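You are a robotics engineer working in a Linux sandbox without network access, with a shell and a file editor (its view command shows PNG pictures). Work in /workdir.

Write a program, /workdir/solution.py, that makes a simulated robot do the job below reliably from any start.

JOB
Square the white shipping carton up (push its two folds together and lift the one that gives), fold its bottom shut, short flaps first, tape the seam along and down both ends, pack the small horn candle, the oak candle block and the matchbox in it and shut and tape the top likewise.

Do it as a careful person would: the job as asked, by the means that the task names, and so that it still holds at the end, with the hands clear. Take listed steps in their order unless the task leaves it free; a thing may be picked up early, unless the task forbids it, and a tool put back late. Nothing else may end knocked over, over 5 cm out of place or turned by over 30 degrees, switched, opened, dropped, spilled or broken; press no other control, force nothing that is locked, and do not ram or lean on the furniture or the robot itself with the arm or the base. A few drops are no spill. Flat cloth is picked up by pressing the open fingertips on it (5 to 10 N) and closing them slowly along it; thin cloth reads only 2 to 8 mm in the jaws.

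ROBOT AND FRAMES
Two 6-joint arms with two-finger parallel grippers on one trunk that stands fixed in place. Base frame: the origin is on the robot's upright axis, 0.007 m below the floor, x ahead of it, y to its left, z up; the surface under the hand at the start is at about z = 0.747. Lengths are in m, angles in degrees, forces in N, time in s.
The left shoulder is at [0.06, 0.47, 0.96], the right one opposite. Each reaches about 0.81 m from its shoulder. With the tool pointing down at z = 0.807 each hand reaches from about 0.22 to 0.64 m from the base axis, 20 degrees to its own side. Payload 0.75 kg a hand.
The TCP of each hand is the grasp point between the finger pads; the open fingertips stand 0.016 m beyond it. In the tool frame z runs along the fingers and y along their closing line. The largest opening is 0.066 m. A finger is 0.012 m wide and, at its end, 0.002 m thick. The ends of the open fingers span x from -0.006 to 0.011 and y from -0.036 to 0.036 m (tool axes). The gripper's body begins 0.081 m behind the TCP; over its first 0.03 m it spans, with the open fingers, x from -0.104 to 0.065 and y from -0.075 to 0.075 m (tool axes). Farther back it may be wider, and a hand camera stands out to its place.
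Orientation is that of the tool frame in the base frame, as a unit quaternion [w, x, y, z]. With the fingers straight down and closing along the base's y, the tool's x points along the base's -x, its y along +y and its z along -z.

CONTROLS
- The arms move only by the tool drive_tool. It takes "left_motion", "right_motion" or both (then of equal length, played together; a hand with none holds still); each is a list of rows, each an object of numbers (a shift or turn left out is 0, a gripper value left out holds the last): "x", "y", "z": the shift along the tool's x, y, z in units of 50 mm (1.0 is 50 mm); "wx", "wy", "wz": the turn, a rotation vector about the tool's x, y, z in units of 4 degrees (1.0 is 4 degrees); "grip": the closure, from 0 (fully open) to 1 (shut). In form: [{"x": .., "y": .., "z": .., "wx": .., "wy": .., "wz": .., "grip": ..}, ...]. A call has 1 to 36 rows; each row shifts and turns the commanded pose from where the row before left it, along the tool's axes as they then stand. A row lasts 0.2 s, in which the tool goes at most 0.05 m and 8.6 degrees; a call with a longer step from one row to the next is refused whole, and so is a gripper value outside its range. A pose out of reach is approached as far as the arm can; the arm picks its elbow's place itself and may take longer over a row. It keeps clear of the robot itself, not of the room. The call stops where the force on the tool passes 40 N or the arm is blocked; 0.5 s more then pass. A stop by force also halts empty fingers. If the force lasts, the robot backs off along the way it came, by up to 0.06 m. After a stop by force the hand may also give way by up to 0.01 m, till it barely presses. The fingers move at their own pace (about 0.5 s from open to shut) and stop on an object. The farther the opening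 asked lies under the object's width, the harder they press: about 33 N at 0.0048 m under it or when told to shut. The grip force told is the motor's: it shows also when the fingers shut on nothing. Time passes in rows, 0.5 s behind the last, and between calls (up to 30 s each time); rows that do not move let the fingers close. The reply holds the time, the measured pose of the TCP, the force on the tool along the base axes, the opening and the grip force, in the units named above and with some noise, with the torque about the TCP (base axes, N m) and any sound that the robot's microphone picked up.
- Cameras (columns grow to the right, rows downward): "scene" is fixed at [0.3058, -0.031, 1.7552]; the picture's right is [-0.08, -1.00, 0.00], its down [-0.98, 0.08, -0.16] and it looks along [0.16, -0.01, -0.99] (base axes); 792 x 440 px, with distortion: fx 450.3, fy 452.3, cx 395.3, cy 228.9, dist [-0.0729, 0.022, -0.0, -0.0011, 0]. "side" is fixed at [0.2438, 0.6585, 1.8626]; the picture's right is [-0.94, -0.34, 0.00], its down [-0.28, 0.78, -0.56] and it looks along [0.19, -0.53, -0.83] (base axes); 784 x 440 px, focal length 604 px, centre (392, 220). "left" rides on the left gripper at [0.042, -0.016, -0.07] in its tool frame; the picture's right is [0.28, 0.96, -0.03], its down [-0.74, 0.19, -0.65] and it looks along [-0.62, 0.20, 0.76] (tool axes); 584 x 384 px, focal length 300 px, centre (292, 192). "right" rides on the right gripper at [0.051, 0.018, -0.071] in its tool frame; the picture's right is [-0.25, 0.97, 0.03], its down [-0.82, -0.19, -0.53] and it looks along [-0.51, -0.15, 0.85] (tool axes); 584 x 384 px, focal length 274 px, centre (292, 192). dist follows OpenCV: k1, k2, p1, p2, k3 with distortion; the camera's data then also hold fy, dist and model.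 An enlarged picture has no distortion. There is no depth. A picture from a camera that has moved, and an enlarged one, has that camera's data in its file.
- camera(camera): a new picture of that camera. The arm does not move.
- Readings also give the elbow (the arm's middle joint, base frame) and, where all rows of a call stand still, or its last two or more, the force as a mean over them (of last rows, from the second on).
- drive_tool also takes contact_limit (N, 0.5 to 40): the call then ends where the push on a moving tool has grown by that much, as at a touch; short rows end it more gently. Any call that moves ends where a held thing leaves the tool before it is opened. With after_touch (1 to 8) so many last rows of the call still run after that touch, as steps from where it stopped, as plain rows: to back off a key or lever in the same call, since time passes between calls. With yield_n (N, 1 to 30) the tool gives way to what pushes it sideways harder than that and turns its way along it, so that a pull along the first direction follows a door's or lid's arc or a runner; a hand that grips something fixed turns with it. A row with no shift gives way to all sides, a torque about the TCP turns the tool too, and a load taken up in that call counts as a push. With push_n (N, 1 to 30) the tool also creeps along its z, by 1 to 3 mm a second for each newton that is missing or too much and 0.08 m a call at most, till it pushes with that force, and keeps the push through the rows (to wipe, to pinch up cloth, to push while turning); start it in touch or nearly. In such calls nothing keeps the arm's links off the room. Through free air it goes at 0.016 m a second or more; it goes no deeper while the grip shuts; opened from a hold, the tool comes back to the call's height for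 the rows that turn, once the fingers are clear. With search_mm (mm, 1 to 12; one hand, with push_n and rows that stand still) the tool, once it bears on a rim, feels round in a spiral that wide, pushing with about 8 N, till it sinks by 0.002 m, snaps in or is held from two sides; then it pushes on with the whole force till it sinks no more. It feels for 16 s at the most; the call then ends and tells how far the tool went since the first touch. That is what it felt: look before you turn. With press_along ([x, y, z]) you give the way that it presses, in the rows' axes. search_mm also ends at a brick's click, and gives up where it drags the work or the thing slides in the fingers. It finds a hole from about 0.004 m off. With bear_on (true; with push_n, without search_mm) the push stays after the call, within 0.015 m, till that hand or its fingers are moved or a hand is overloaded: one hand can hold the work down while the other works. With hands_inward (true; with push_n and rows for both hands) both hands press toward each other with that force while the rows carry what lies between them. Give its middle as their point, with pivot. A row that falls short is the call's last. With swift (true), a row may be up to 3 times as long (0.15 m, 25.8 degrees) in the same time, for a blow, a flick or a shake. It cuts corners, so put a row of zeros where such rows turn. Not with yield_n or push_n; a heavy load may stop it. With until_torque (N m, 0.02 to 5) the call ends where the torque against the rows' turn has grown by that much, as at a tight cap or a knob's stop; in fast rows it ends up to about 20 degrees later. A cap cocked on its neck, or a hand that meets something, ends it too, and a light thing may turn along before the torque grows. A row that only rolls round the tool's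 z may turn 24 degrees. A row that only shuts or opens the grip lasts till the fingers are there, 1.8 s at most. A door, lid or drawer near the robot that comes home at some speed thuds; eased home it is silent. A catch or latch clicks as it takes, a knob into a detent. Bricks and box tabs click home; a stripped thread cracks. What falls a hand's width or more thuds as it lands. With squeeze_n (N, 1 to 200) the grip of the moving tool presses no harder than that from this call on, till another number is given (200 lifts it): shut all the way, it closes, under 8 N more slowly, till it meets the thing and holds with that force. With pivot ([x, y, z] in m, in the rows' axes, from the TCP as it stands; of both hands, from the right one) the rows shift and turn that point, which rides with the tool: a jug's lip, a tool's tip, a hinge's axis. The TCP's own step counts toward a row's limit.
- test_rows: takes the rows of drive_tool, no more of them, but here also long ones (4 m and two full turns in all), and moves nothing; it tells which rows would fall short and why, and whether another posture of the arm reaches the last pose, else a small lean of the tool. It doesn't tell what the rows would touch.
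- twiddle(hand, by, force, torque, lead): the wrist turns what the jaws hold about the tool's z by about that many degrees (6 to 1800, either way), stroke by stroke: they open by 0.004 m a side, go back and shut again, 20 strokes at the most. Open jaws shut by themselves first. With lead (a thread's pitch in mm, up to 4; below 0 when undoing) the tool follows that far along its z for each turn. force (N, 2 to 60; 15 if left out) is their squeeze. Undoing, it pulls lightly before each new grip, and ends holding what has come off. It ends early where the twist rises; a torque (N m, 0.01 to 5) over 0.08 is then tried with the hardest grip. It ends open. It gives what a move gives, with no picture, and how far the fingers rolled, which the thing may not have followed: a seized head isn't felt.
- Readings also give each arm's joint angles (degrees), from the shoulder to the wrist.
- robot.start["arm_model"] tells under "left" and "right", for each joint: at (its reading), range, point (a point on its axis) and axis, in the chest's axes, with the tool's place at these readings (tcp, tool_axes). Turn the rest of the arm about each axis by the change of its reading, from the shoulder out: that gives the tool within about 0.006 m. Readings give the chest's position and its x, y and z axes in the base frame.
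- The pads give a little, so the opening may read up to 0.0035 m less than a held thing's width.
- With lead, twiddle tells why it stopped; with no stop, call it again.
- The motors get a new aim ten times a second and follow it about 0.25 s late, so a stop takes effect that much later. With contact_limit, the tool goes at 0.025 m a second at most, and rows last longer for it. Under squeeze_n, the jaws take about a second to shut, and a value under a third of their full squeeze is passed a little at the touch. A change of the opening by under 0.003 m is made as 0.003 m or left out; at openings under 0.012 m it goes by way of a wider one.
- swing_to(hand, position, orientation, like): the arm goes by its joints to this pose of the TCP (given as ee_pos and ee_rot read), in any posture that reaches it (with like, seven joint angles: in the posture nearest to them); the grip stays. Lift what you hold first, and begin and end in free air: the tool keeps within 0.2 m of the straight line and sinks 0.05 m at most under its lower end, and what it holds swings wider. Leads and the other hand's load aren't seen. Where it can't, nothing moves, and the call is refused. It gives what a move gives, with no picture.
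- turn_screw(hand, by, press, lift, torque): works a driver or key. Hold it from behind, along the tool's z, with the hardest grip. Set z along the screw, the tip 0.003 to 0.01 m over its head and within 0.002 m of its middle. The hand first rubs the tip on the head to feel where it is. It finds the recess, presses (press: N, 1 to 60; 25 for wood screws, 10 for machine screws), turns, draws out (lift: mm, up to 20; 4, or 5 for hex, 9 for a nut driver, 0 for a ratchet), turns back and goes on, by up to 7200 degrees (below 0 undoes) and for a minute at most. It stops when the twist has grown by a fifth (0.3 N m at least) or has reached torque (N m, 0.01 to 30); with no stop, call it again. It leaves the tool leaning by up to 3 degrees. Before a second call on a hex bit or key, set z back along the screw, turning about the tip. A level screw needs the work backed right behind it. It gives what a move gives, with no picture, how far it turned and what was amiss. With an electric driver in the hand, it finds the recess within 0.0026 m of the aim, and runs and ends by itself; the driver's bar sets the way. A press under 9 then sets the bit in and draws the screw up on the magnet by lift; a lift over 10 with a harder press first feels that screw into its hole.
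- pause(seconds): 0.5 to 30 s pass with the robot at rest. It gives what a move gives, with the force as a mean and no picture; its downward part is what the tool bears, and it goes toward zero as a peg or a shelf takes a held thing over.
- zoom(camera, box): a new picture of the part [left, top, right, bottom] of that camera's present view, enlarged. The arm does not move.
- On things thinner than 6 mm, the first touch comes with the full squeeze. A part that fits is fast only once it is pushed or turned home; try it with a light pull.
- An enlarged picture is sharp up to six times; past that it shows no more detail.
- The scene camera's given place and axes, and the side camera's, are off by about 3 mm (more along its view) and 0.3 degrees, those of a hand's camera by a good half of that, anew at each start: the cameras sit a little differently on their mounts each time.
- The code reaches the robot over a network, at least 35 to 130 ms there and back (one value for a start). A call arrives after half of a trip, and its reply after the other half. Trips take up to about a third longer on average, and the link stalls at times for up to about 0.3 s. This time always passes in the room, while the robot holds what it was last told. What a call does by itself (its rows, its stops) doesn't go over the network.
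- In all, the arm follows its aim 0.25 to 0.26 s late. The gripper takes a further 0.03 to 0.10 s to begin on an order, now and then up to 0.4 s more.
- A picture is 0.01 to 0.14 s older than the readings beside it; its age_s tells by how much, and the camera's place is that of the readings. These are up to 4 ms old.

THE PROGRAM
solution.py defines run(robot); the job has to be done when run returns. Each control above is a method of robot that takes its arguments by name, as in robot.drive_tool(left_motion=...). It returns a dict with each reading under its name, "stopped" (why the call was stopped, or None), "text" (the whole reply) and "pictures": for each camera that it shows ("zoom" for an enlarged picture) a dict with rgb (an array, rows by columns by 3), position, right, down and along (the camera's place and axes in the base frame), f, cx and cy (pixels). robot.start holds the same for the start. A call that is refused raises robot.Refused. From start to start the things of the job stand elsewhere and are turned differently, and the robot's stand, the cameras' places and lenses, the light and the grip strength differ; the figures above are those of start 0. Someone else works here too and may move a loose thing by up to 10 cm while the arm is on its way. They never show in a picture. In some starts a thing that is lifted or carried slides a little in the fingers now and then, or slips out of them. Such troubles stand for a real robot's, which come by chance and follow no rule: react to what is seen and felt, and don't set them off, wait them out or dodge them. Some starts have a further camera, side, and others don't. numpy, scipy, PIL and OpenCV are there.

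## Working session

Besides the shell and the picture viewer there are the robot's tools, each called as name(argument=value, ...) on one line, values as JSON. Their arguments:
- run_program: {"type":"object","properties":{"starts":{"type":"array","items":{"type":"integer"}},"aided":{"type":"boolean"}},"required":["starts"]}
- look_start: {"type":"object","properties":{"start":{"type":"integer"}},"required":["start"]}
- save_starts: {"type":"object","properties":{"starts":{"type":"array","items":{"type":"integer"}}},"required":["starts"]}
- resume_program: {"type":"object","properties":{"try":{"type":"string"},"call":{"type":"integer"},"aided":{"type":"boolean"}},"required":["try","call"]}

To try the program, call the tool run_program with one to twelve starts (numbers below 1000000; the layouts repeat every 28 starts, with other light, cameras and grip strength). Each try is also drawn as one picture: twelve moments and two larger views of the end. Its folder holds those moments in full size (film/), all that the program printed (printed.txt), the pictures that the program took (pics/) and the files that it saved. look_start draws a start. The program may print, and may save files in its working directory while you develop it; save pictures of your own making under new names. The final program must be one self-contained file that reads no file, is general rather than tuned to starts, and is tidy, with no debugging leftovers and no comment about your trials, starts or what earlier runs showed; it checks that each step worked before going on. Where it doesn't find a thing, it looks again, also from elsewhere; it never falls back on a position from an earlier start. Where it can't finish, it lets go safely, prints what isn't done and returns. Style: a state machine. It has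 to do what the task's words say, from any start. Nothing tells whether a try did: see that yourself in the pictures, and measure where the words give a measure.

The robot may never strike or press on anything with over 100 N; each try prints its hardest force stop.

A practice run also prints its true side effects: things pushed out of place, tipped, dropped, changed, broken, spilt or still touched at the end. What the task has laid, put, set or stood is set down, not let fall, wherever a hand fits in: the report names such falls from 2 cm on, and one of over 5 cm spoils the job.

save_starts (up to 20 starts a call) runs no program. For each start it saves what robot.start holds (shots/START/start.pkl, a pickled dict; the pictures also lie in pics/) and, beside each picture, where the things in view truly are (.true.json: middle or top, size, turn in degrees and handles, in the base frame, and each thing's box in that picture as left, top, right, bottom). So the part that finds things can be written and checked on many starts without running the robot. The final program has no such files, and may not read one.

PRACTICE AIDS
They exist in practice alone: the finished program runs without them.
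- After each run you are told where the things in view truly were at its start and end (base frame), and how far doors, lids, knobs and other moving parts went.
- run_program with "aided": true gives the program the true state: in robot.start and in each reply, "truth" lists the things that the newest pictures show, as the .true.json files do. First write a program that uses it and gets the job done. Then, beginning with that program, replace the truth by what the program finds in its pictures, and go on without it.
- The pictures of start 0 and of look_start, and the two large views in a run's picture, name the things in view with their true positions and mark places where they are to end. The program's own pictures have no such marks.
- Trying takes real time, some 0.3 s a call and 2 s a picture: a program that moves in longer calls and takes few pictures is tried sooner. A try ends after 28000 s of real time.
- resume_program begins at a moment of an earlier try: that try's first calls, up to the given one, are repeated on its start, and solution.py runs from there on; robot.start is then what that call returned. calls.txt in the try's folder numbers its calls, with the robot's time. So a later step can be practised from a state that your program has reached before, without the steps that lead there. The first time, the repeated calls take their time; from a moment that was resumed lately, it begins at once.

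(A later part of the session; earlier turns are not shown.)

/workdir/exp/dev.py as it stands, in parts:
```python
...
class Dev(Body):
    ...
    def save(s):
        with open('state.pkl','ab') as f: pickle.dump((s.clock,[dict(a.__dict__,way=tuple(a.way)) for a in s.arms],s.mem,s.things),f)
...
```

View /workdir/runs/098_start361/film.png

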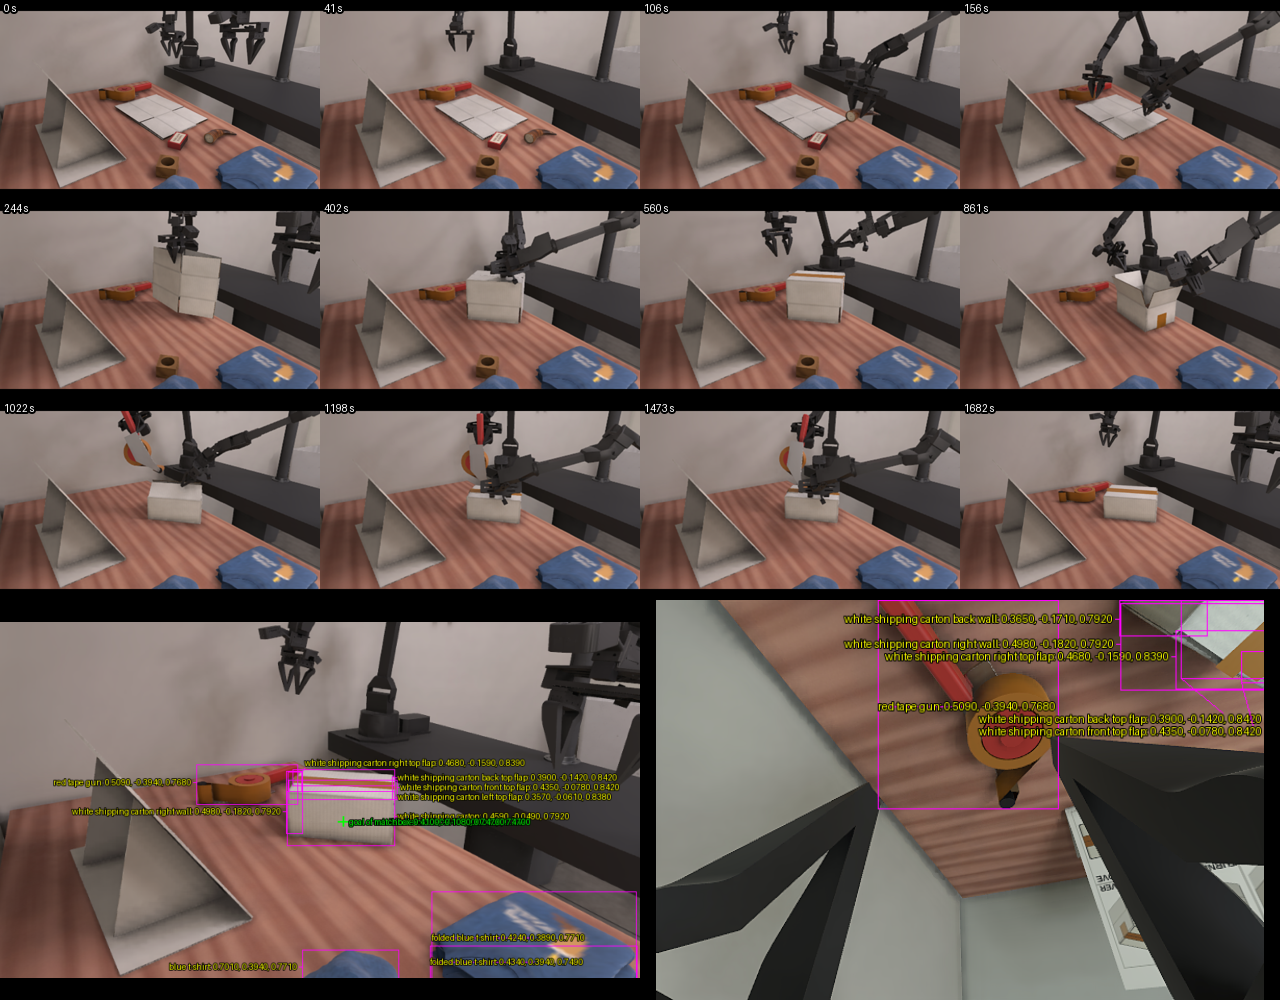

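View /workdir/v/a.jpg

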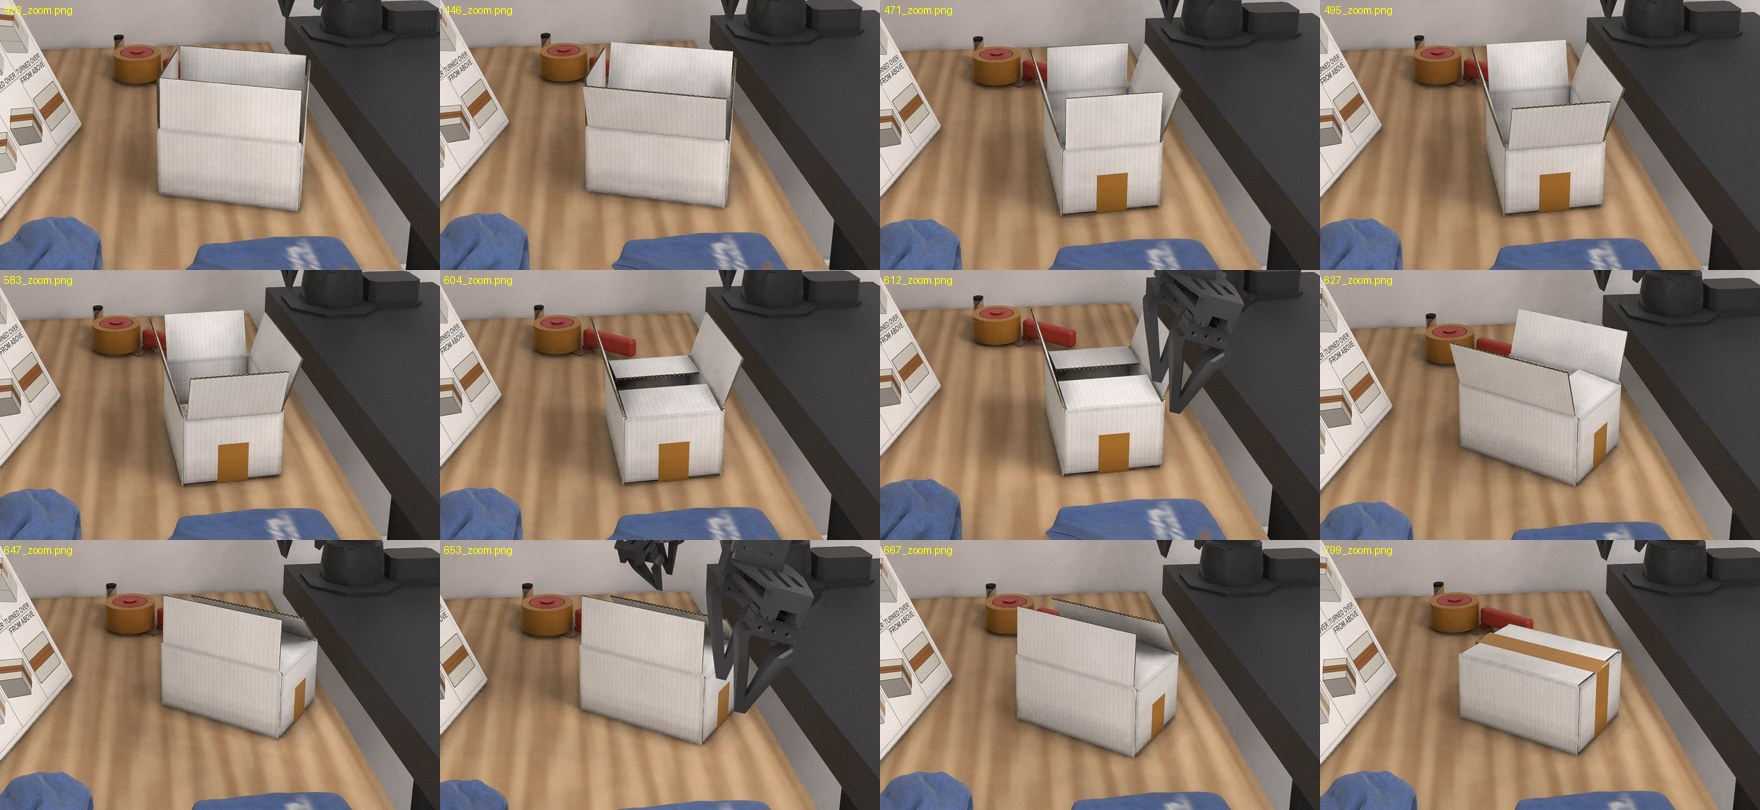

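```bash
cd /workdir && cmp solution.py runs/098_start361/solution.py && cmp solution.py runs/097_start347/solution.py && echo "same file as tried"; grep -nE "open\(|truth|pickle|np\.load|imread|imwrite|\.save|os\.|sys\." solution.py; grep -nE "^(import|from) " solution.py; grep -n "print(" solution.py; grep -niE "trial|debug|start [0-9]|earlier run|todo" solution.py; sed -n 1,22p solution.py; cat runs/09[78]_*/printed.txt | sort | uniq -c
```

```text
same file as tried
12:import itertools
13:from collections import Counter, namedtuple
14:from contextlib import suppress
15:from functools import cached_property, lru_cache, partial
17:import cv2
18:import numpy as np
19:from scipy.interpolate import CubicSpline
20:from scipy.spatial.distance import cdist
21:from scipy.spatial.transform import Rotation
2572:        print('The carton is packed, shut and taped.')
2584:        print('Not done:', ', '.join(step for step, done in steps if not done) or 'tidying up')
2597:            print('%s: %s' % (state.__name__, trouble))
"""Sets a shipping carton up, tapes its bottom, packs it and tapes its top.

The state machine is the class Job, which run() steps through:

    take_stock -> clear -> align -> open_up -> stand_up -> square
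    -> fold_short -> fold_long -> tape -> turn_over -> flare -> pack
    -> fold_short -> fold_long -> tape -> tidy -> finish

After each step the carton is looked at, and what is seen decides the next state. A step that
fails leads to `recover`, and one that fails too often to `give_up`.
"""
import itertools
from collections import Counter, namedtuple
from contextlib import suppress
from functools import cached_property, lru_cache, partial

import cv2
import numpy as np
from scipy.interpolate import CubicSpline
from scipy.spatial.distance import cdist
from scipy.spatial.transform import Rotation

     14 The carton is packed, shut and taped.
      3 tape: the tape does not take
```

run_program(starts=[364,365,366,367,368,369,370])

```text
start 364: the program ran to its end; ended at 1329 s after 754 calls; force stops 0; side effects: none; picture: runs/099_start364/film.png
truly, at the start (base frame, m): white shipping carton middle [0.456, -0.063, 0.749], turned -90.0 degrees; small horn candle middle [0.386, 0.151, 0.762], turned 123.0 degrees; white shipping carton inside top [0.412, -0.062, 0.826], turned -90.0 degrees; oak candle block middle [0.53, 0.178, 0.765], turned -73.0 degrees; matchbox middle [0.622, 0.188, 0.758], turned 39.0 degrees; folded blue t-shirt middle [0.419, 0.345, 0.778], turned -82.0 degrees; white shipping carton back bottom flap middle [0.367, -0.212, 0.758], turned to 0.0 degrees (shut 90.0, open 0.0); folded blue t-shirt middle [0.428, 0.35, 0.757], turned -85.0 degrees; white shipping carton front bottom flap middle [0.367, -0.062, 0.749], turned to 0.0 degrees (shut 90.0, open 0.0); white shipping carton left bottom flap middle [0.371, -0.027, 0.755], turned to 0.0 degrees (shut 90.0, open 0.0); white shipping carton back wall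 middle [0.456, -0.212, 0.758], turned to 178.0 degrees (shut 90.0, open 0.0); white shipping carton left wall middle [0.456, -0.027, 0.755], turned to 2.0 degrees (shut 90.0, open 0.0); white shipping carton back top flap middle [0.545, -0.213, 0.758], turned to 0.0 degrees (shut 90.0, open 0.0); white shipping carton right top flap middle [0.541, -0.248, 0.752], turned to -0.0 degrees (shut 90.0, open 0.0); white shipping carton front top flap middle [0.545, -0.063, 0.749], turned to 0.0 degrees (shut 90.0, open 0.0); white shipping carton left top flap middle [0.541, -0.028, 0.755], turned to 0.0 degrees (shut 90.0, open 0.0)
truly, at the end (base frame, m): white shipping carton middle [0.463, -0.033, 0.8], turned -39.0 degrees; small horn candle middle [0.378, -0.09, 0.767], turned 47.0 degrees; white shipping carton inside top [0.414, -0.092, 0.755], turned -39.0 degrees; oak candle block middle [0.424, -0.055, 0.771], turned -127.0 degrees; matchbox middle [0.485, -0.1, 0.765], turned -39.0 degrees; folded blue t-shirt middle [0.419, 0.345, 0.778], turned -82.0 degrees; folded blue t-shirt middle [0.428, 0.35, 0.757], turned -85.0 degrees; red tape gun middle [0.544, -0.418, 0.776], turned -40.0 degrees; white shipping carton right top flap middle [0.473, -0.142, 0.846], turned to 90.2 degrees (shut 90.0, open 0.0); white shipping carton back top flap middle [0.395, -0.126, 0.85], turned to 90.2 degrees (shut 90.0, open 0.0); white shipping carton back wall middle [0.371, -0.156, 0.8], turned to 92.6 degrees (shut 90.0, open 0.0); white shipping carton right wall middle [0.503, -0.165, 0.8], turned to 87.4 degrees (shut 90.0, open 0.0); blue t-shirt middle [0.695, 0.368, 0.779], its own corners (two of the hem, then the upper outer ends) [[0.773, 0.382, 0.749],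 [0.703, 0.365, 0.749], [0.635, 0.46, 0.748], [0.759, 0.298, 0.748]], the middle of its top edge [0.609, 0.38, 0.752], 20% lying open; white shipping carton front top flap middle [0.439, -0.062, 0.85], turned to 90.3 degrees (shut 90.0, open 0.0); white shipping carton back bottom flap middle [0.395, -0.126, 0.749], turned to 90.0 degrees (shut 90.0, open 0.0); white shipping carton left top flap middle [0.361, -0.046, 0.846], turned to 90.2 degrees (shut 90.0, open 0.0)
truly, parts that move: white shipping carton back bottom flap turns from 90 (shut) to 0 (open) degrees: 0 at the start, -7 to 90.4 on the way, 90 at the end; white shipping carton front bottom flap turns from 90 (shut) to 0 (open) degrees: 0 at the start, -4.4 to 90.3 on the way, 90 at the end; white shipping carton left bottom flap turns from 90 (shut) to 0 (open) degrees: 0 at the start, -5.9 to 149 on the way, 89.7 at the end; white shipping carton back wall turns from 90 (shut) to 0 (open) degrees: 178 at the start, 45 to 178 on the way, 92.6 at the end; white shipping carton left wall turns from 90 (shut) to 0 (open) degrees: 2 at the start, 2 to 135 on the way, 87.4 at the end; white shipping carton back top flap turns from 90 (shut) to 0 (open) degrees: 0 at the start, -39.8 to 90.3 on the way, 90.2 at the end; white shipping carton right top flap turns from 90 (shut) to 0 (open) degrees: -0 at the start, -42.7 to 148.6 on the way, 90.2 at the end; white shipping carton front top flap turns from 90 (shut) to 0 (open) degrees: 0 at the start, -39.1 to 90.3 on the way, 90.3 at the end
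The carton is packed, shut and taped.

start 365: the program ran to its end; ended at 1211 s after 668 calls; force stops 0; side effects: none; picture: runs/099_start365/film.png
truly, at the start (base frame, m): white shipping carton middle [0.356, -0.119, 0.741], turned -93.0 degrees; small horn candle middle [0.415, 0.105, 0.753], turned 102.0 degrees; white shipping carton inside top [0.311, -0.116, 0.818], turned -93.0 degrees; oak candle block middle [0.556, -0.027, 0.759], turned -55.0 degrees; matchbox middle [0.536, 0.095, 0.75], turned -122.0 degrees; white shipping carton back wall middle [0.347, -0.268, 0.751], turned to 178.0 degrees (shut 90.0, open 0.0); white shipping carton back top flap middle [0.435, -0.274, 0.751], turned to 0.0 degrees (shut 90.0, open 0.0); white shipping carton back bottom flap middle [0.258, -0.263, 0.751], turned to 0.0 degrees (shut 90.0, open 0.0); white shipping carton front top flap middle [0.444, -0.124, 0.741], turned to -0.0 degrees (shut 90.0, open 0.0); white shipping carton left wall middle [0.358, -0.084, 0.748], turned to 2.0 degrees (shut 90.0, open 0.0); white shipping carton front bottom flap middle [0.267, -0.113, 0.741], turned to -0.0 degrees (shut 90.0, open 0.0); white shipping carton left top flap middle [0.443, -0.089, 0.748], turned to 0.0 degrees (shut 90.0, open 0.0); folded blue t-shirt middle [0.434, 0.339, 0.771], turned -90.0 degrees; white shipping carton left bottom flap middle [0.273, -0.079, 0.748], turned to 0.0 degrees (shut 90.0, open 0.0); red tape gun middle [0.484, -0.416, 0.769], turned -16.0 degrees; folded blue t-shirt middle [0.444, 0.343, 0.75], turned -93.0 degrees
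truly, at the end (base frame, m): white shipping carton middle [0.454, -0.025, 0.792], turned -41.0 degrees; small horn candle middle [0.375, -0.085, 0.758], turned 48.0 degrees; white shipping carton inside top [0.404, -0.083, 0.747], turned -41.0 degrees; oak candle block middle [0.415, -0.049, 0.764], turned -129.0 degrees; matchbox middle [0.475, -0.094, 0.757], turned 140.0 degrees; folded blue t-shirt middle [0.434, 0.339, 0.771], turned -90.0 degrees; red tape gun middle [0.484, -0.418, 0.769], turned -19.0 degrees; folded blue t-shirt middle [0.444, 0.343, 0.75], turned -93.0 degrees; white shipping carton right top flap middle [0.461, -0.135, 0.839], turned to 90.3 degrees (shut 90.0, open 0.0); white shipping carton back top flap middle [0.384, -0.117, 0.843], turned to 90.3 degrees (shut 90.0, open 0.0); white shipping carton right wall middle [0.491, -0.159, 0.792], turned to 87.4 degrees (shut 90.0, open 0.0); white shipping carton back wall middle [0.359, -0.146, 0.792], turned to 92.6 degrees (shut 90.0, open 0.0); white shipping carton front top flap middle [0.429, -0.054, 0.843], turned to 90.3 degrees (shut 90.0, open 0.0); white shipping carton back bottom flap middle [0.384, -0.117, 0.741], turned to 90.0 degrees (shut 90.0, open 0.0); blue t-shirt middle [0.71, 0.323, 0.771], its own corners (two of the hem, then the upper outer ends) [[0.79, 0.326, 0.741], [0.717, 0.319, 0.741], [0.664, 0.423, 0.741], [0.763, 0.245, 0.741]], the middle of its top edge [0.627, 0.348, 0.745], 20% lying open; white shipping carton left top flap middle [0.352, -0.036, 0.839], turned to 90.2 degrees (shut 90.0, open 0.0)
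truly, parts that move: white shipping carton back wall turns from 90 (shut) to 0 (open) degrees: 178 at the start, 45 to 178 on the way, 92.6 at the end; white shipping carton back top flap turns from 90 (shut) to 0 (open) degrees: 0 at the start, -39.8 to 90.4 on the way, 90.3 at the end; white shipping carton back bottom flap turns from 90 (shut) to 0 (open) degrees: 0 at the start, -7.3 to 90.3 on the way, 90 at the end; white shipping carton front top flap turns from 90 (shut) to 0 (open) degrees: -0 at the start, -39.6 to 90.4 on the way, 90.3 at the end; white shipping carton left wall turns from 90 (shut) to 0 (open) degrees: 2 at the start, 2 to 135 on the way, 87.4 at the end; white shipping carton front bottom flap turns from 90 (shut) to 0 (open) degrees: -0 at the start, -0.7 to 90.3 on the way, 90 at the end; white shipping carton left top flap turns from 90 (shut) to 0 (open) degrees: 0 at the start, -42.5 to 146.8 on the way, 90.2 at the end; white shipping carton left bottom flap turns from 90 (shut) to 0 (open) degrees: 0 at the start, -1.3 to 148.6 on the way, 89.7 at the end
The carton is packed, shut and taped.

start 366: the program ran to its end; ended at 1418 s after 799 calls; force stops 0; side effects: none; picture: runs/099_start366/film.png
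truly, at the start (base frame, m): white shipping carton middle [0.461, 0.027, 0.739], turned -88.0 degrees; small horn candle middle [0.392, 0.221, 0.75], turned 119.0 degrees; white shipping carton inside top [0.417, 0.026, 0.815], turned -88.0 degrees; oak candle block middle [0.59, 0.253, 0.756], turned 78.0 degrees; matchbox middle [0.576, 0.166, 0.747], turned 165.0 degrees; folded blue t-shirt middle [0.436, 0.414, 0.768], turned -83.0 degrees; folded blue t-shirt middle [0.446, 0.419, 0.747], turned -86.0 degrees; white shipping carton left bottom flap middle [0.375, 0.059, 0.745], turned to 0.0 degrees (shut 90.0, open 0.0); white shipping carton back bottom flap middle [0.377, -0.126, 0.748], turned to 0.0 degrees (shut 90.0, open 0.0); white shipping carton left wall middle [0.46, 0.062, 0.745], turned to 2.0 degrees (shut 90.0, open 0.0); white shipping carton front bottom flap middle [0.372, 0.024, 0.739], turned to 0.0 degrees (shut 90.0, open 0.0); white shipping carton back wall middle [0.466, -0.123, 0.748], turned to 178.0 degrees (shut 90.0, open 0.0); white shipping carton left top flap middle [0.545, 0.065, 0.745], turned to 0.0 degrees (shut 90.0, open 0.0); white shipping carton front top flap middle [0.55, 0.03, 0.739], turned to 0.0 degrees (shut 90.0, open 0.0); white shipping carton back top flap middle [0.554, -0.12, 0.748], turned to 0.0 degrees (shut 90.0, open 0.0); blue t-shirt middle [0.713, 0.432, 0.769], its own corners (two of the hem, then the upper outer ends) [[0.791, 0.445, 0.738], [0.72, 0.429, 0.738], [0.654, 0.525, 0.738], [0.775, 0.361, 0.738]], the middle of its top edge [0.627, 0.446, 0.742], 20% lying open
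truly, at the end (base frame, m): white shipping carton middle [0.457, -0.036, 0.789], turned -41.0 degrees; small horn candle middle [0.376, -0.096, 0.755], turned 52.0 degrees; white shipping carton inside top [0.407, -0.095, 0.745], turned -41.0 degrees; oak candle block middle [0.421, -0.063, 0.762], turned 49.0 degrees; matchbox middle [0.48, -0.107, 0.755], turned 137.0 degrees; folded blue t-shirt middle [0.436, 0.414, 0.768], turned -83.0 degrees; folded blue t-shirt middle [0.446, 0.419, 0.747], turned -86.0 degrees; red tape gun middle [0.508, -0.301, 0.766], turned -12.0 degrees; white shipping carton right top flap middle [0.464, -0.146, 0.836], turned to 90.2 degrees (shut 90.0, open 0.0); white shipping carton back top flap middle [0.387, -0.128, 0.84], turned to 90.3 degrees (shut 90.0, open 0.0); white shipping carton back wall middle [0.362, -0.157, 0.789], turned to 92.5 degrees (shut 90.0, open 0.0); white shipping carton right wall middle [0.494, -0.17, 0.789], turned to 87.5 degrees (shut 90.0, open 0.0); white shipping carton front top flap middle [0.432, -0.065, 0.84], turned to 90.3 degrees (shut 90.0, open 0.0); white shipping carton back bottom flap middle [0.387, -0.128, 0.739], turned to 90.0 degrees (shut 90.0, open 0.0); blue t-shirt middle [0.713, 0.432, 0.769], its own corners (two of the hem, then the upper outer ends) [[0.791, 0.445, 0.738], [0.72, 0.429, 0.738], [0.654, 0.525, 0.738], [0.775, 0.361, 0.738]], the middle of its top edge [0.627, 0.446, 0.742], 20% lying open; white shipping carton left top flap middle [0.354, -0.048, 0.836], turned to 90.4 degrees (shut 90.0, open 0.0)
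truly, parts that move: white shipping carton left bottom flap turns from 90 (shut) to 0 (open) degrees: 0 at the start, -1.5 to 148.5 on the way, 89.7 at the end; white shipping carton back bottom flap turns from 90 (shut) to 0 (open) degrees: 0 at the start, -7.6 to 90.3 on the way, 90 at the end; white shipping carton left wall turns from 90 (shut) to 0 (open) degrees: 2 at the start, 2 to 135 on the way, 87.5 at the end; white shipping carton front bottom flap turns from 90 (shut) to 0 (open) degrees: 0 at the start, -0.8 to 90.3 on the way, 90 at the end; white shipping carton back wall turns from 90 (shut) to 0 (open) degrees: 178 at the start, 45 to 178 on the way, 92.5 at the end; white shipping carton left top flap turns from 90 (shut) to 0 (open) degrees: 0 at the start, -42.4 to 148.5 on the way, 90.4 at the end; white shipping carton front top flap turns from 90 (shut) to 0 (open) degrees: 0 at the start, -38.8 to 90.4 on the way, 90.3 at the end; white shipping carton back top flap turns from 90 (shut) to 0 (open) degrees: 0 at the start, -38.8 to 90.4 on the way, 90.3 at the end
The carton is packed, shut and taped.

start 367: the program ran to its end; ended at 1238 s after 708 calls; force stops 0; side effects: none; picture: runs/099_start367/film.png
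truly, at the start (base frame, m): white shipping carton middle [0.401, -0.091, 0.747], turned -67.0 degrees; small horn candle middle [0.372, 0.076, 0.759], turned 115.0 degrees; white shipping carton inside top [0.36, -0.109, 0.824], turned -67.0 degrees; oak candle block middle [0.522, 0.054, 0.764], turned -68.0 degrees; matchbox middle [0.597, -0.052, 0.757], turned 46.0 degrees; white shipping carton back bottom flap middle [0.377, -0.264, 0.757], turned to 0.0 degrees (shut 90.0, open 0.0); white shipping carton back wall middle [0.459, -0.23, 0.757], turned to 178.0 degrees (shut 90.0, open 0.0); white shipping carton front bottom flap middle [0.319, -0.126, 0.747], turned to 0.0 degrees (shut 90.0, open 0.0); white shipping carton left bottom flap middle [0.309, -0.092, 0.754], turned to 0.0 degrees (shut 90.0, open 0.0); white shipping carton left wall middle [0.388, -0.059, 0.754], turned to 2.0 degrees (shut 90.0, open 0.0); white shipping carton back top flap middle [0.541, -0.196, 0.757], turned to 0.0 degrees (shut 90.0, open 0.0); white shipping carton front top flap middle [0.483, -0.057, 0.747], turned to 0.0 degrees (shut 90.0, open 0.0); white shipping carton left top flap middle [0.466, -0.026, 0.754], turned to 0.0 degrees (shut 90.0, open 0.0); folded blue t-shirt middle [0.405, 0.274, 0.777], turned -85.0 degrees; folded blue t-shirt middle [0.414, 0.279, 0.756], turned -88.0 degrees
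truly, at the end (base frame, m): white shipping carton middle [0.449, -0.028, 0.798], turned -39.0 degrees; small horn candle middle [0.366, -0.091, 0.764], turned 53.0 degrees; white shipping carton inside top [0.4, -0.088, 0.753], turned -39.0 degrees; oak candle block middle [0.414, -0.054, 0.769], turned -127.0 degrees; matchbox middle [0.47, -0.1, 0.764], turned -38.0 degrees; folded blue t-shirt middle [0.405, 0.274, 0.777], turned -85.0 degrees; folded blue t-shirt middle [0.414, 0.279, 0.756], turned -88.0 degrees; white shipping carton right top flap middle [0.459, -0.138, 0.845], turned to 90.2 degrees (shut 90.0, open 0.0); white shipping carton back top flap middle [0.381, -0.122, 0.849], turned to 90.3 degrees (shut 90.0, open 0.0); red tape gun middle [0.559, -0.515, 0.775], turned -28.0 degrees; white shipping carton back wall middle [0.357, -0.151, 0.798], turned to 92.6 degrees (shut 90.0, open 0.0); white shipping carton right wall middle [0.489, -0.161, 0.798], turned to 87.4 degrees (shut 90.0, open 0.0); white shipping carton front top flap middle [0.425, -0.058, 0.849], turned to 90.3 degrees (shut 90.0, open 0.0); blue t-shirt middle [0.682, 0.283, 0.777], its own corners (two of the hem, then the upper outer ends) [[0.76, 0.293, 0.747], [0.689, 0.28, 0.747], [0.626, 0.378, 0.747], [0.741, 0.21, 0.747]], the middle of its top edge [0.597, 0.3, 0.751], 20% lying open; white shipping carton back bottom flap middle [0.381, -0.122, 0.747], turned to 90.0 degrees (shut 90.0, open 0.0); white shipping carton left top flap middle [0.347, -0.042, 0.845], turned to 90.1 degrees (shut 90.0, open 0.0)
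truly, parts that move: white shipping carton back bottom flap turns from 90 (shut) to 0 (open) degrees: 0 at the start, -6.8 to 90.3 on the way, 90 at the end; white shipping carton back wall turns from 90 (shut) to 0 (open) degrees: 178 at the start, 45 to 178 on the way, 92.6 at the end; white shipping carton front bottom flap turns from 90 (shut) to 0 (open) degrees: 0 at the start, -0.9 to 90.3 on the way, 90 at the end; white shipping carton left bottom flap turns from 90 (shut) to 0 (open) degrees: 0 at the start, -0.9 to 148.2 on the way, 89.7 at the end; white shipping carton left wall turns from 90 (shut) to 0 (open) degrees: 2 at the start, 2 to 135 on the way, 87.4 at the end; white shipping carton back top flap turns from 90 (shut) to 0 (open) degrees: 0 at the start, -39.3 to 90.3 on the way, 90.3 at the end; white shipping carton front top flap turns from 90 (shut) to 0 (open) degrees: 0 at the start, -39.4 to 90.3 on the way, 90.3 at the end; white shipping carton left top flap turns from 90 (shut) to 0 (open) degrees: 0 at the start, -43 to 148.4 on the way, 90.1 at the end
The carton is packed, shut and taped.

start 368: the program ran to its end; ended at 1323 s after 735 calls; force stops 0; side effects: none; picture: runs/099_start368/film.png
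truly, at the start (base frame, m): white shipping carton middle [0.362, -0.171, 0.747], turned -96.0 degrees; small horn candle middle [0.371, 0.019, 0.759], turned 79.0 degrees; white shipping carton inside top [0.318, -0.166, 0.823], turned -96.0 degrees; oak candle block middle [0.515, 0.002, 0.763], turned 52.0 degrees; matchbox middle [0.603, -0.111, 0.755], turned -165.0 degrees; folded blue t-shirt middle [0.428, 0.202, 0.776], turned -92.0 degrees; white shipping carton back top flap middle [0.435, -0.329, 0.756], turned to 0.0 degrees (shut 90.0, open 0.0); folded blue t-shirt middle [0.438, 0.205, 0.755], turned -94.0 degrees; white shipping carton back wall middle [0.347, -0.32, 0.756], turned to 178.0 degrees (shut 90.0, open 0.0); red tape gun middle [0.424, -0.555, 0.774], turned -23.0 degrees; white shipping carton left wall middle [0.366, -0.136, 0.753], turned to 2.0 degrees (shut 90.0, open 0.0); white shipping carton left bottom flap middle [0.281, -0.127, 0.753], turned to 0.0 degrees (shut 90.0, open 0.0); white shipping carton back bottom flap middle [0.258, -0.311, 0.756], turned to 0.0 degrees (shut 90.0, open 0.0); white shipping carton left top flap middle [0.45, -0.145, 0.753], turned to 0.0 degrees (shut 90.0, open 0.0); white shipping carton front bottom flap middle [0.274, -0.162, 0.747], turned to 0.0 degrees (shut 90.0, open 0.0); white shipping carton front top flap middle [0.451, -0.18, 0.747], turned to 0.0 degrees (shut 90.0, open 0.0)
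truly, at the end (base frame, m): white shipping carton middle [0.459, -0.023, 0.797], turned -41.0 degrees; small horn candle middle [0.378, -0.078, 0.764], turned 44.0 degrees; white shipping carton inside top [0.409, -0.081, 0.753], turned -41.0 degrees; oak candle block middle [0.423, -0.046, 0.768], turned -128.0 degrees; matchbox middle [0.48, -0.091, 0.763], turned 140.0 degrees; red tape gun middle [0.424, -0.557, 0.774], turned -31.0 degrees; folded blue t-shirt middle [0.428, 0.202, 0.776], turned -92.0 degrees; white shipping carton right top flap middle [0.466, -0.132, 0.844], turned to 90.3 degrees (shut 90.0, open 0.0); folded blue t-shirt middle [0.438, 0.205, 0.755], turned -94.0 degrees; white shipping carton back top flap middle [0.389, -0.115, 0.848], turned to 90.3 degrees (shut 90.0, open 0.0); white shipping carton back wall middle [0.364, -0.143, 0.797], turned to 92.6 degrees (shut 90.0, open 0.0); white shipping carton right wall middle [0.496, -0.156, 0.797], turned to 87.4 degrees (shut 90.0, open 0.0); white shipping carton front top flap middle [0.434, -0.052, 0.848], turned to 90.3 degrees (shut 90.0, open 0.0); white shipping carton back bottom flap middle [0.389, -0.115, 0.747], turned to 90.0 degrees (shut 90.0, open 0.0); white shipping carton left top flap middle [0.357, -0.034, 0.844], turned to 90.2 degrees (shut 90.0, open 0.0); white shipping carton front bottom flap middle [0.434, -0.052, 0.747], turned to 90.0 degrees (shut 90.0, open 0.0)
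truly, parts that move: white shipping carton back top flap turns from 90 (shut) to 0 (open) degrees: 0 at the start, -41.1 to 90.3 on the way, 90.3 at the end; white shipping carton back wall turns from 90 (shut) to 0 (open) degrees: 178 at the start, 45 to 178 on the way, 92.6 at the end; white shipping carton left wall turns from 90 (shut) to 0 (open) degrees: 2 at the start, 2 to 135 on the way, 87.4 at the end; white shipping carton left bottom flap turns from 90 (shut) to 0 (open) degrees: 0 at the start, -0.4 to 148.5 on the way, 89.7 at the end; white shipping carton back bottom flap turns from 90 (shut) to 0 (open) degrees: 0 at the start, -7 to 90.3 on the way, 90 at the end; white shipping carton left top flap turns from 90 (shut) to 0 (open) degrees: 0 at the start, -43.1 to 148.4 on the way, 90.2 at the end; white shipping carton front bottom flap turns from 90 (shut) to 0 (open) degrees: 0 at the start, -0.3 to 90.3 on the way, 90 at the end; white shipping carton front top flap turns from 90 (shut) to 0 (open) degrees: 0 at the start, -41.2 to 90.3 on the way, 90.3 at the end
The carton is packed, shut and taped.

start 369: the program ran to its end; ended at 1291 s after 740 calls; force stops 0; side effects: none; picture: runs/099_start369/film.png
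truly, at the start (base frame, m): white shipping carton middle [0.432, -0.222, 0.74], turned -107.0 degrees; small horn candle middle [0.349, 0.006, 0.752], turned 110.0 degrees; white shipping carton inside top [0.389, -0.209, 0.817], turned -107.0 degrees; oak candle block middle [0.508, -0.013, 0.757], turned 51.0 degrees; matchbox middle [0.592, -0.078, 0.75], turned 90.0 degrees; white shipping carton back bottom flap middle [0.302, -0.338, 0.749], turned to 0.0 degrees (shut 90.0, open 0.0); white shipping carton back wall middle [0.387, -0.365, 0.749], turned to 178.0 degrees (shut 90.0, open 0.0); white shipping carton front bottom flap middle [0.347, -0.195, 0.74], turned to 0.0 degrees (shut 90.0, open 0.0); white shipping carton back top flap middle [0.471, -0.392, 0.749], turned to 0.0 degrees (shut 90.0, open 0.0); folded blue t-shirt middle [0.424, 0.188, 0.769], turned -95.0 degrees; white shipping carton left bottom flap middle [0.361, -0.163, 0.746], turned to 0.0 degrees (shut 90.0, open 0.0); white shipping carton left wall middle [0.442, -0.188, 0.746], turned to 2.0 degrees (shut 90.0, open 0.0); folded blue t-shirt middle [0.434, 0.191, 0.748], turned -97.0 degrees; white shipping carton front top flap middle [0.517, -0.249, 0.74], turned to 0.0 degrees (shut 90.0, open 0.0); white shipping carton left top flap middle [0.523, -0.214, 0.746], turned to 0.0 degrees (shut 90.0, open 0.0); red tape gun middle [0.42, -0.58, 0.767], turned -36.0 degrees
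truly, at the end (base frame, m): white shipping carton middle [0.448, -0.029, 0.791], turned -40.0 degrees; small horn candle middle [0.368, -0.091, 0.757], turned 50.0 degrees; white shipping carton inside top [0.398, -0.087, 0.746], turned -40.0 degrees; oak candle block middle [0.414, -0.056, 0.763], turned 52.0 degrees; matchbox middle [0.472, -0.1, 0.757], turned -39.0 degrees; red tape gun middle [0.415, -0.58, 0.767], turned -40.0 degrees; white shipping carton right top flap middle [0.456, -0.138, 0.837], turned to 90.3 degrees (shut 90.0, open 0.0); folded blue t-shirt middle [0.424, 0.188, 0.769], turned -95.0 degrees; white shipping carton back top flap middle [0.379, -0.121, 0.841], turned to 90.3 degrees (shut 90.0, open 0.0); folded blue t-shirt middle [0.434, 0.191, 0.748], turned -97.0 degrees; white shipping carton right wall middle [0.487, -0.162, 0.791], turned to 87.4 degrees (shut 90.0, open 0.0); white shipping carton back wall middle [0.354, -0.15, 0.791], turned to 92.6 degrees (shut 90.0, open 0.0); carton leaflet middle [0.726, -0.339, 0.871], turned -98.0 degrees; white shipping carton front top flap middle [0.423, -0.058, 0.841], turned to 90.3 degrees (shut 90.0, open 0.0); white shipping carton back bottom flap middle [0.379, -0.121, 0.74], turned to 90.0 degrees (shut 90.0, open 0.0); white shipping carton left top flap middle [0.346, -0.041, 0.837], turned to 90.3 degrees (shut 90.0, open 0.0)
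truly, parts that move: white shipping carton back bottom flap turns from 90 (shut) to 0 (open) degrees: 0 at the start, -7.3 to 90.3 on the way, 90 at the end; white shipping carton back wall turns from 90 (shut) to 0 (open) degrees: 178 at the start, 45 to 178 on the way, 92.6 at the end; white shipping carton front bottom flap turns from 90 (shut) to 0 (open) degrees: 0 at the start, -1.2 to 90.3 on the way, 90 at the end; white shipping carton back top flap turns from 90 (shut) to 0 (open) degrees: 0 at the start, -40.7 to 90.4 on the way, 90.3 at the end; white shipping carton left bottom flap turns from 90 (shut) to 0 (open) degrees: 0 at the start, -0.7 to 149.2 on the way, 89.7 at the end; white shipping carton left wall turns from 90 (shut) to 0 (open) degrees: 2 at the start, 2 to 135 on the way, 87.4 at the end; white shipping carton front top flap turns from 90 (shut) to 0 (open) degrees: 0 at the start, -39.5 to 90.4 on the way, 90.3 at the end; white shipping carton left top flap turns from 90 (shut) to 0 (open) degrees: 0 at the start, -42.8 to 146.6 on the way, 90.3 at the end
pack: stopped in row 9 (left hand): the held thing left the tool; the commanded pose is now the measured one
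The carton is packed, shut and taped.

start 370: the program ran to its end; ended at 1274 s after 732 calls; force stops 0; side effects: none; picture: runs/099_start370/film.png
truly, at the start (base frame, m): white shipping carton middle [0.435, -0.17, 0.748], turned -80.0 degrees; small horn candle middle [0.331, 0.066, 0.76], turned 105.0 degrees; white shipping carton inside top [0.391, -0.178, 0.825], turned -80.0 degrees; oak candle block middle [0.55, 0.078, 0.764], turned -68.0 degrees; matchbox middle [0.467, 0.063, 0.757], turned 7.0 degrees; white shipping carton back bottom flap middle [0.374, -0.333, 0.757], turned to 0.0 degrees (shut 90.0, open 0.0); white shipping carton back wall middle [0.462, -0.318, 0.757], turned to 178.0 degrees (shut 90.0, open 0.0); white shipping carton left bottom flap middle [0.345, -0.151, 0.754], turned to 0.0 degrees (shut 90.0, open 0.0); white shipping carton left wall middle [0.429, -0.136, 0.754], turned to 2.0 degrees (shut 90.0, open 0.0); folded blue t-shirt middle [0.421, 0.252, 0.777], turned -93.0 degrees; white shipping carton front bottom flap middle [0.348, -0.186, 0.748], turned to 0.0 degrees (shut 90.0, open 0.0); folded blue t-shirt middle [0.431, 0.255, 0.756], turned -96.0 degrees; white shipping carton left top flap middle [0.513, -0.121, 0.754], turned to 0.0 degrees (shut 90.0, open 0.0); white shipping carton back top flap middle [0.549, -0.302, 0.757], turned to 0.0 degrees (shut 90.0, open 0.0); white shipping carton front top flap middle [0.523, -0.154, 0.748], turned to 0.0 degrees (shut 90.0, open 0.0); red tape gun middle [0.413, -0.546, 0.775], turned 55.0 degrees
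truly, at the end (base frame, m): white shipping carton middle [0.45, -0.027, 0.799], turned -41.0 degrees; small horn candle middle [0.366, -0.085, 0.766], turned 51.0 degrees; white shipping carton inside top [0.4, -0.085, 0.754], turned -41.0 degrees; oak candle block middle [0.415, -0.052, 0.77], turned -129.0 degrees; matchbox middle [0.474, -0.097, 0.765], turned -39.0 degrees; red tape gun middle [0.415, -0.543, 0.775], turned 54.0 degrees; folded blue t-shirt middle [0.421, 0.252, 0.777], turned -93.0 degrees; folded blue t-shirt middle [0.431, 0.255, 0.756], turned -96.0 degrees; white shipping carton right top flap middle [0.458, -0.137, 0.845], turned to 90.3 degrees (shut 90.0, open 0.0); white shipping carton back top flap middle [0.38, -0.119, 0.849], turned to 90.3 degrees (shut 90.0, open 0.0); white shipping carton right wall middle [0.488, -0.16, 0.799], turned to 87.4 degrees (shut 90.0, open 0.0); white shipping carton back wall middle [0.356, -0.148, 0.799], turned to 92.6 degrees (shut 90.0, open 0.0); white shipping carton front top flap middle [0.426, -0.056, 0.849], turned to 90.3 degrees (shut 90.0, open 0.0); white shipping carton back bottom flap middle [0.38, -0.119, 0.748], turned to 90.0 degrees (shut 90.0, open 0.0); white shipping carton left top flap middle [0.348, -0.039, 0.845], turned to 90.2 degrees (shut 90.0, open 0.0); carton leaflet middle [0.762, -0.275, 0.879], turned -103.0 degrees
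truly, parts that move: white shipping carton back bottom flap turns from 90 (shut) to 0 (open) degrees: 0 at the start, -6.8 to 90.3 on the way, 90 at the end; white shipping carton back wall turns from 90 (shut) to 0 (open) degrees: 178 at the start, 45 to 178 on the way, 92.6 at the end; white shipping carton left bottom flap turns from 90 (shut) to 0 (open) degrees: 0 at the start, -3 to 148.6 on the way, 89.7 at the end; white shipping carton left wall turns from 90 (shut) to 0 (open) degrees: 2 at the start, 2 to 135 on the way, 87.4 at the end; white shipping carton front bottom flap turns from 90 (shut) to 0 (open) degrees: 0 at the start, -2.5 to 90.3 on the way, 90 at the end; white shipping carton left top flap turns from 90 (shut) to 0 (open) degrees: 0 at the start, -43.4 to 149 on the way, 90.2 at the end; white shipping carton back top flap turns from 90 (shut) to 0 (open) degrees: 0 at the start, -41.2 to 90.3 on the way, 90.3 at the end; white shipping carton front top flap turns from 90 (shut) to 0 (open) degrees: 0 at the start, -40.5 to 90.3 on the way, 90.3 at the end
The carton is packed, shut and taped.
```

```bash
cd /workdir && cmp solution.py exp/bak097/solution.py && echo same && python3 tools/tapes2.py 099 && ls runs/099_start369/pics | grep png | sort -n | awk -F_ '$1>470 && $1<660' | tr '\n' ' ' | sed 's/.png//g'
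```

```text
same
479_left 480_right 481_zoom 482_zoom 489_right 490_zoom 491_zoom 503_right 504_left 505_zoom 506_zoom 510_left 511_right 512_zoom 513_zoom 527_right 528_left 529_zoom 530_zoom 533_left 537_left 545_right 546_zoom 547_zoom 556_left 559_left 566_right 567_zoom 568_zoom 580_left 581_right 582_zoom 583_zoom 588_left 589_right 590_zoom 591_zoom 594_left 597_left 600_left 601_zoom 602_zoom 607_left 608_zoom 609_zoom 619_right 620_zoom 621_zoom 632_left 636_left 643_right 644_zoom 645_zoom 658_left 659_right 
```

View /workdir/v/a.jpg

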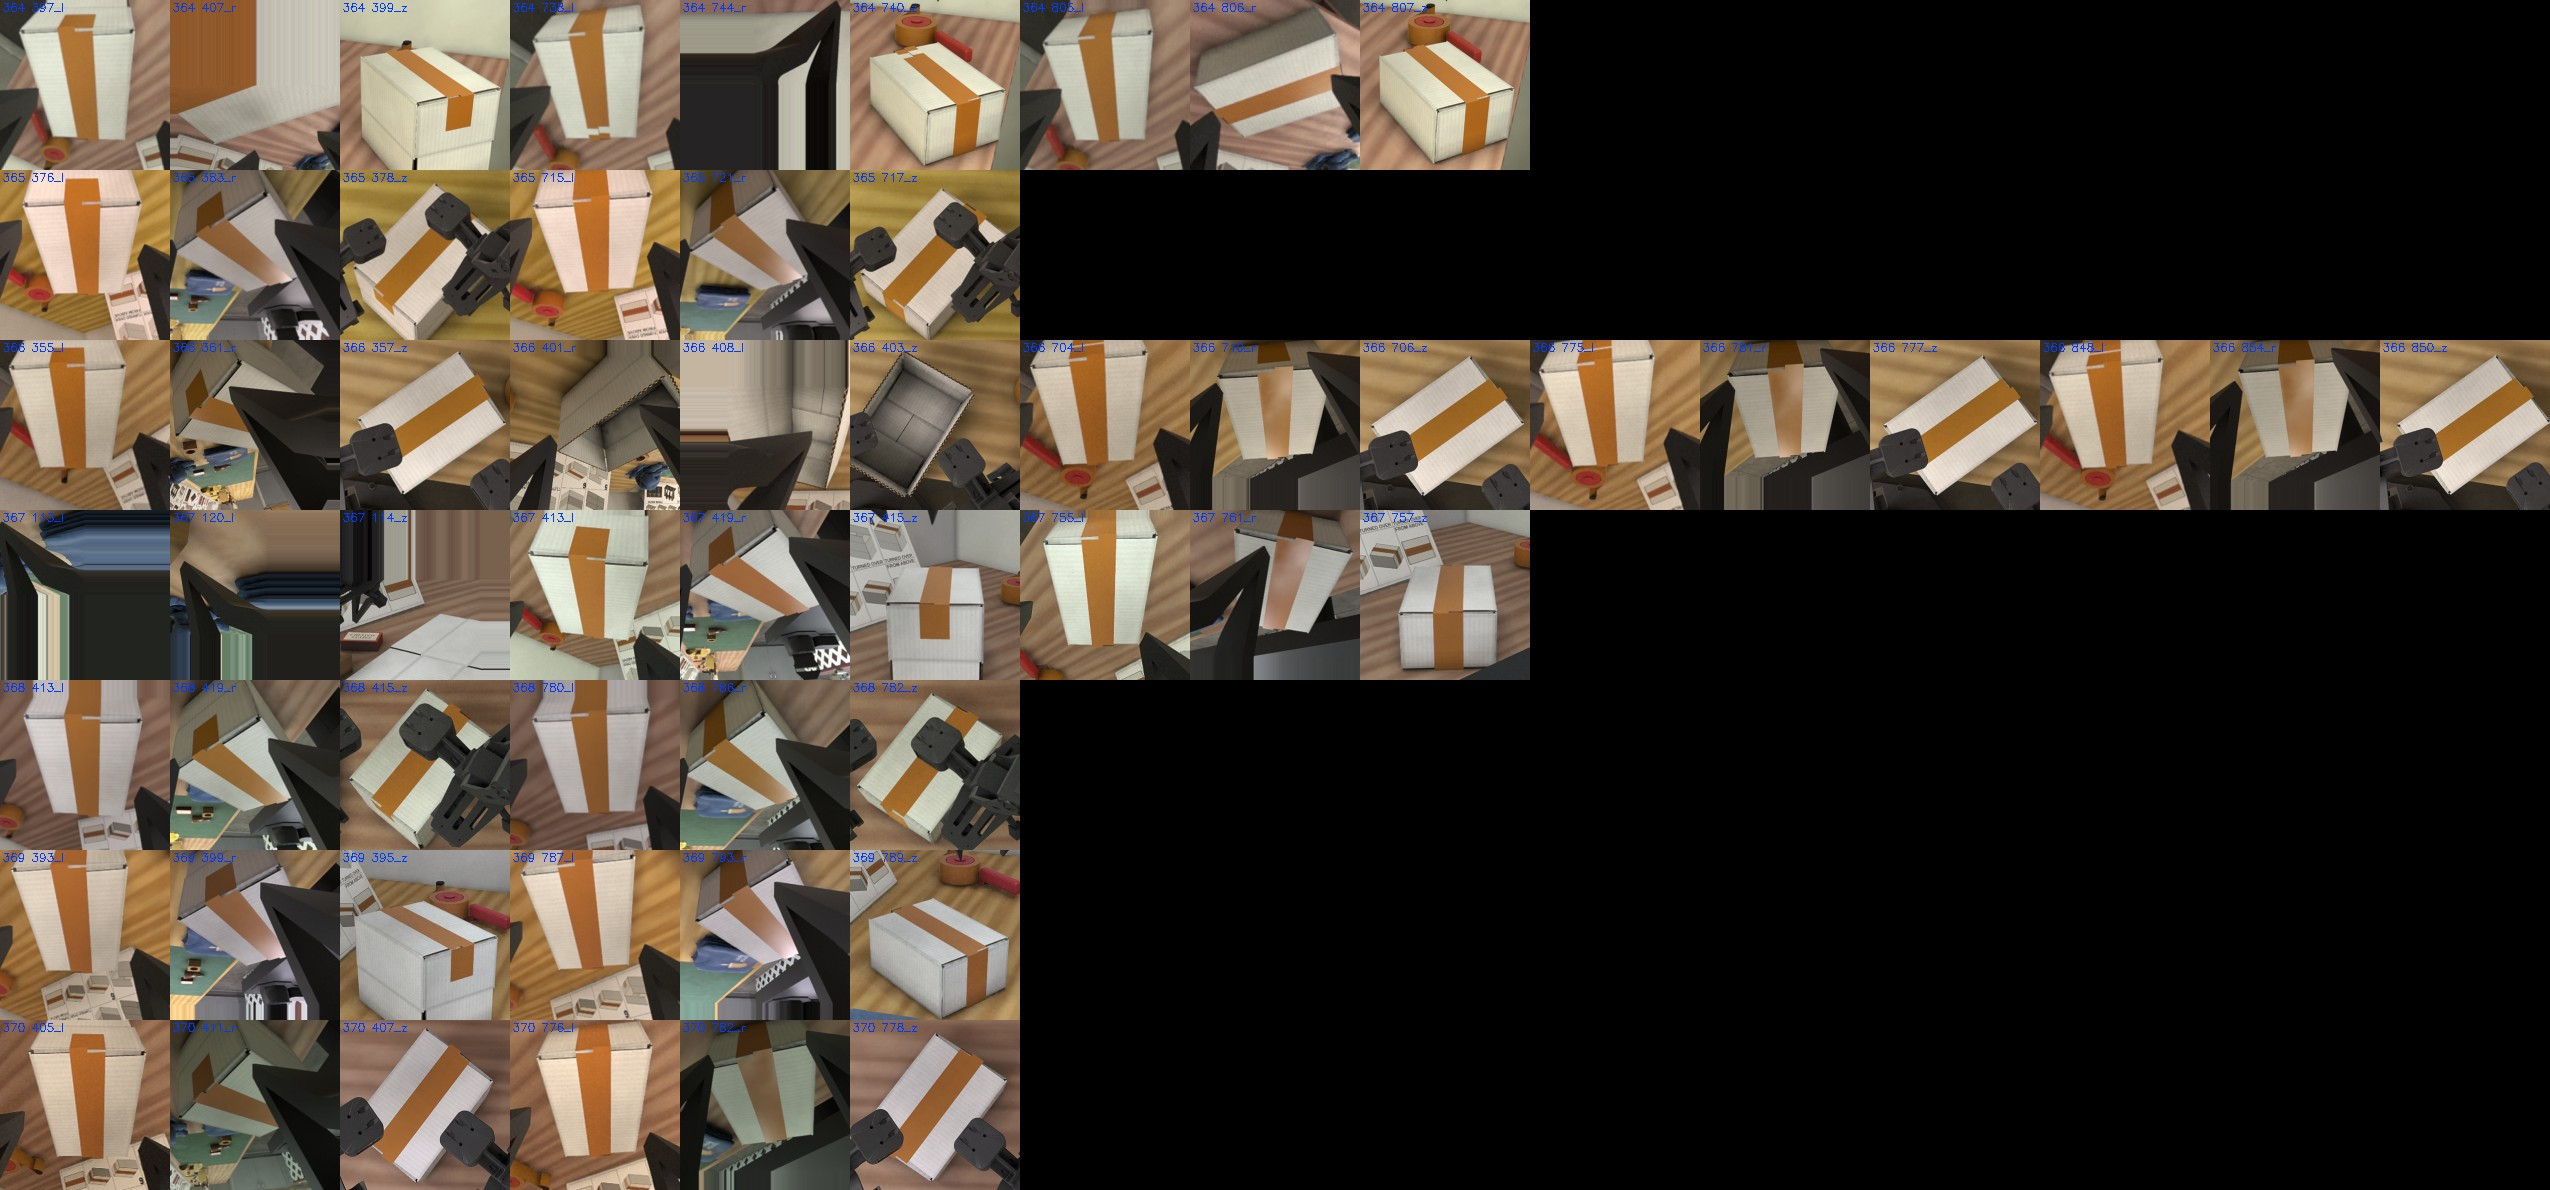

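```bash
cd /workdir && python3 - <<'E'
import glob
from PIL import Image,ImageDraw
run='099_start369'; fs=[glob.glob(f'/workdir/runs/{run}/pics/{a}_*.png')[0] for a in '559 566 567 582 590 597 607 619'.split()]; w,h=440,270
W=Image.new('RGB',(4*w,2*h))
for k,f in enumerate(fs):
    im=Image.open(f).convert('RGB').resize((w,h)); ImageDraw.Draw(im).text((4,4),f.split('/')[-1],fill='yellow'); W.paste(im,(k%4*w,k//4*h))
W.save('/workdir/v/b.jpg',quality=88)
E
```

```text
(no output)
```

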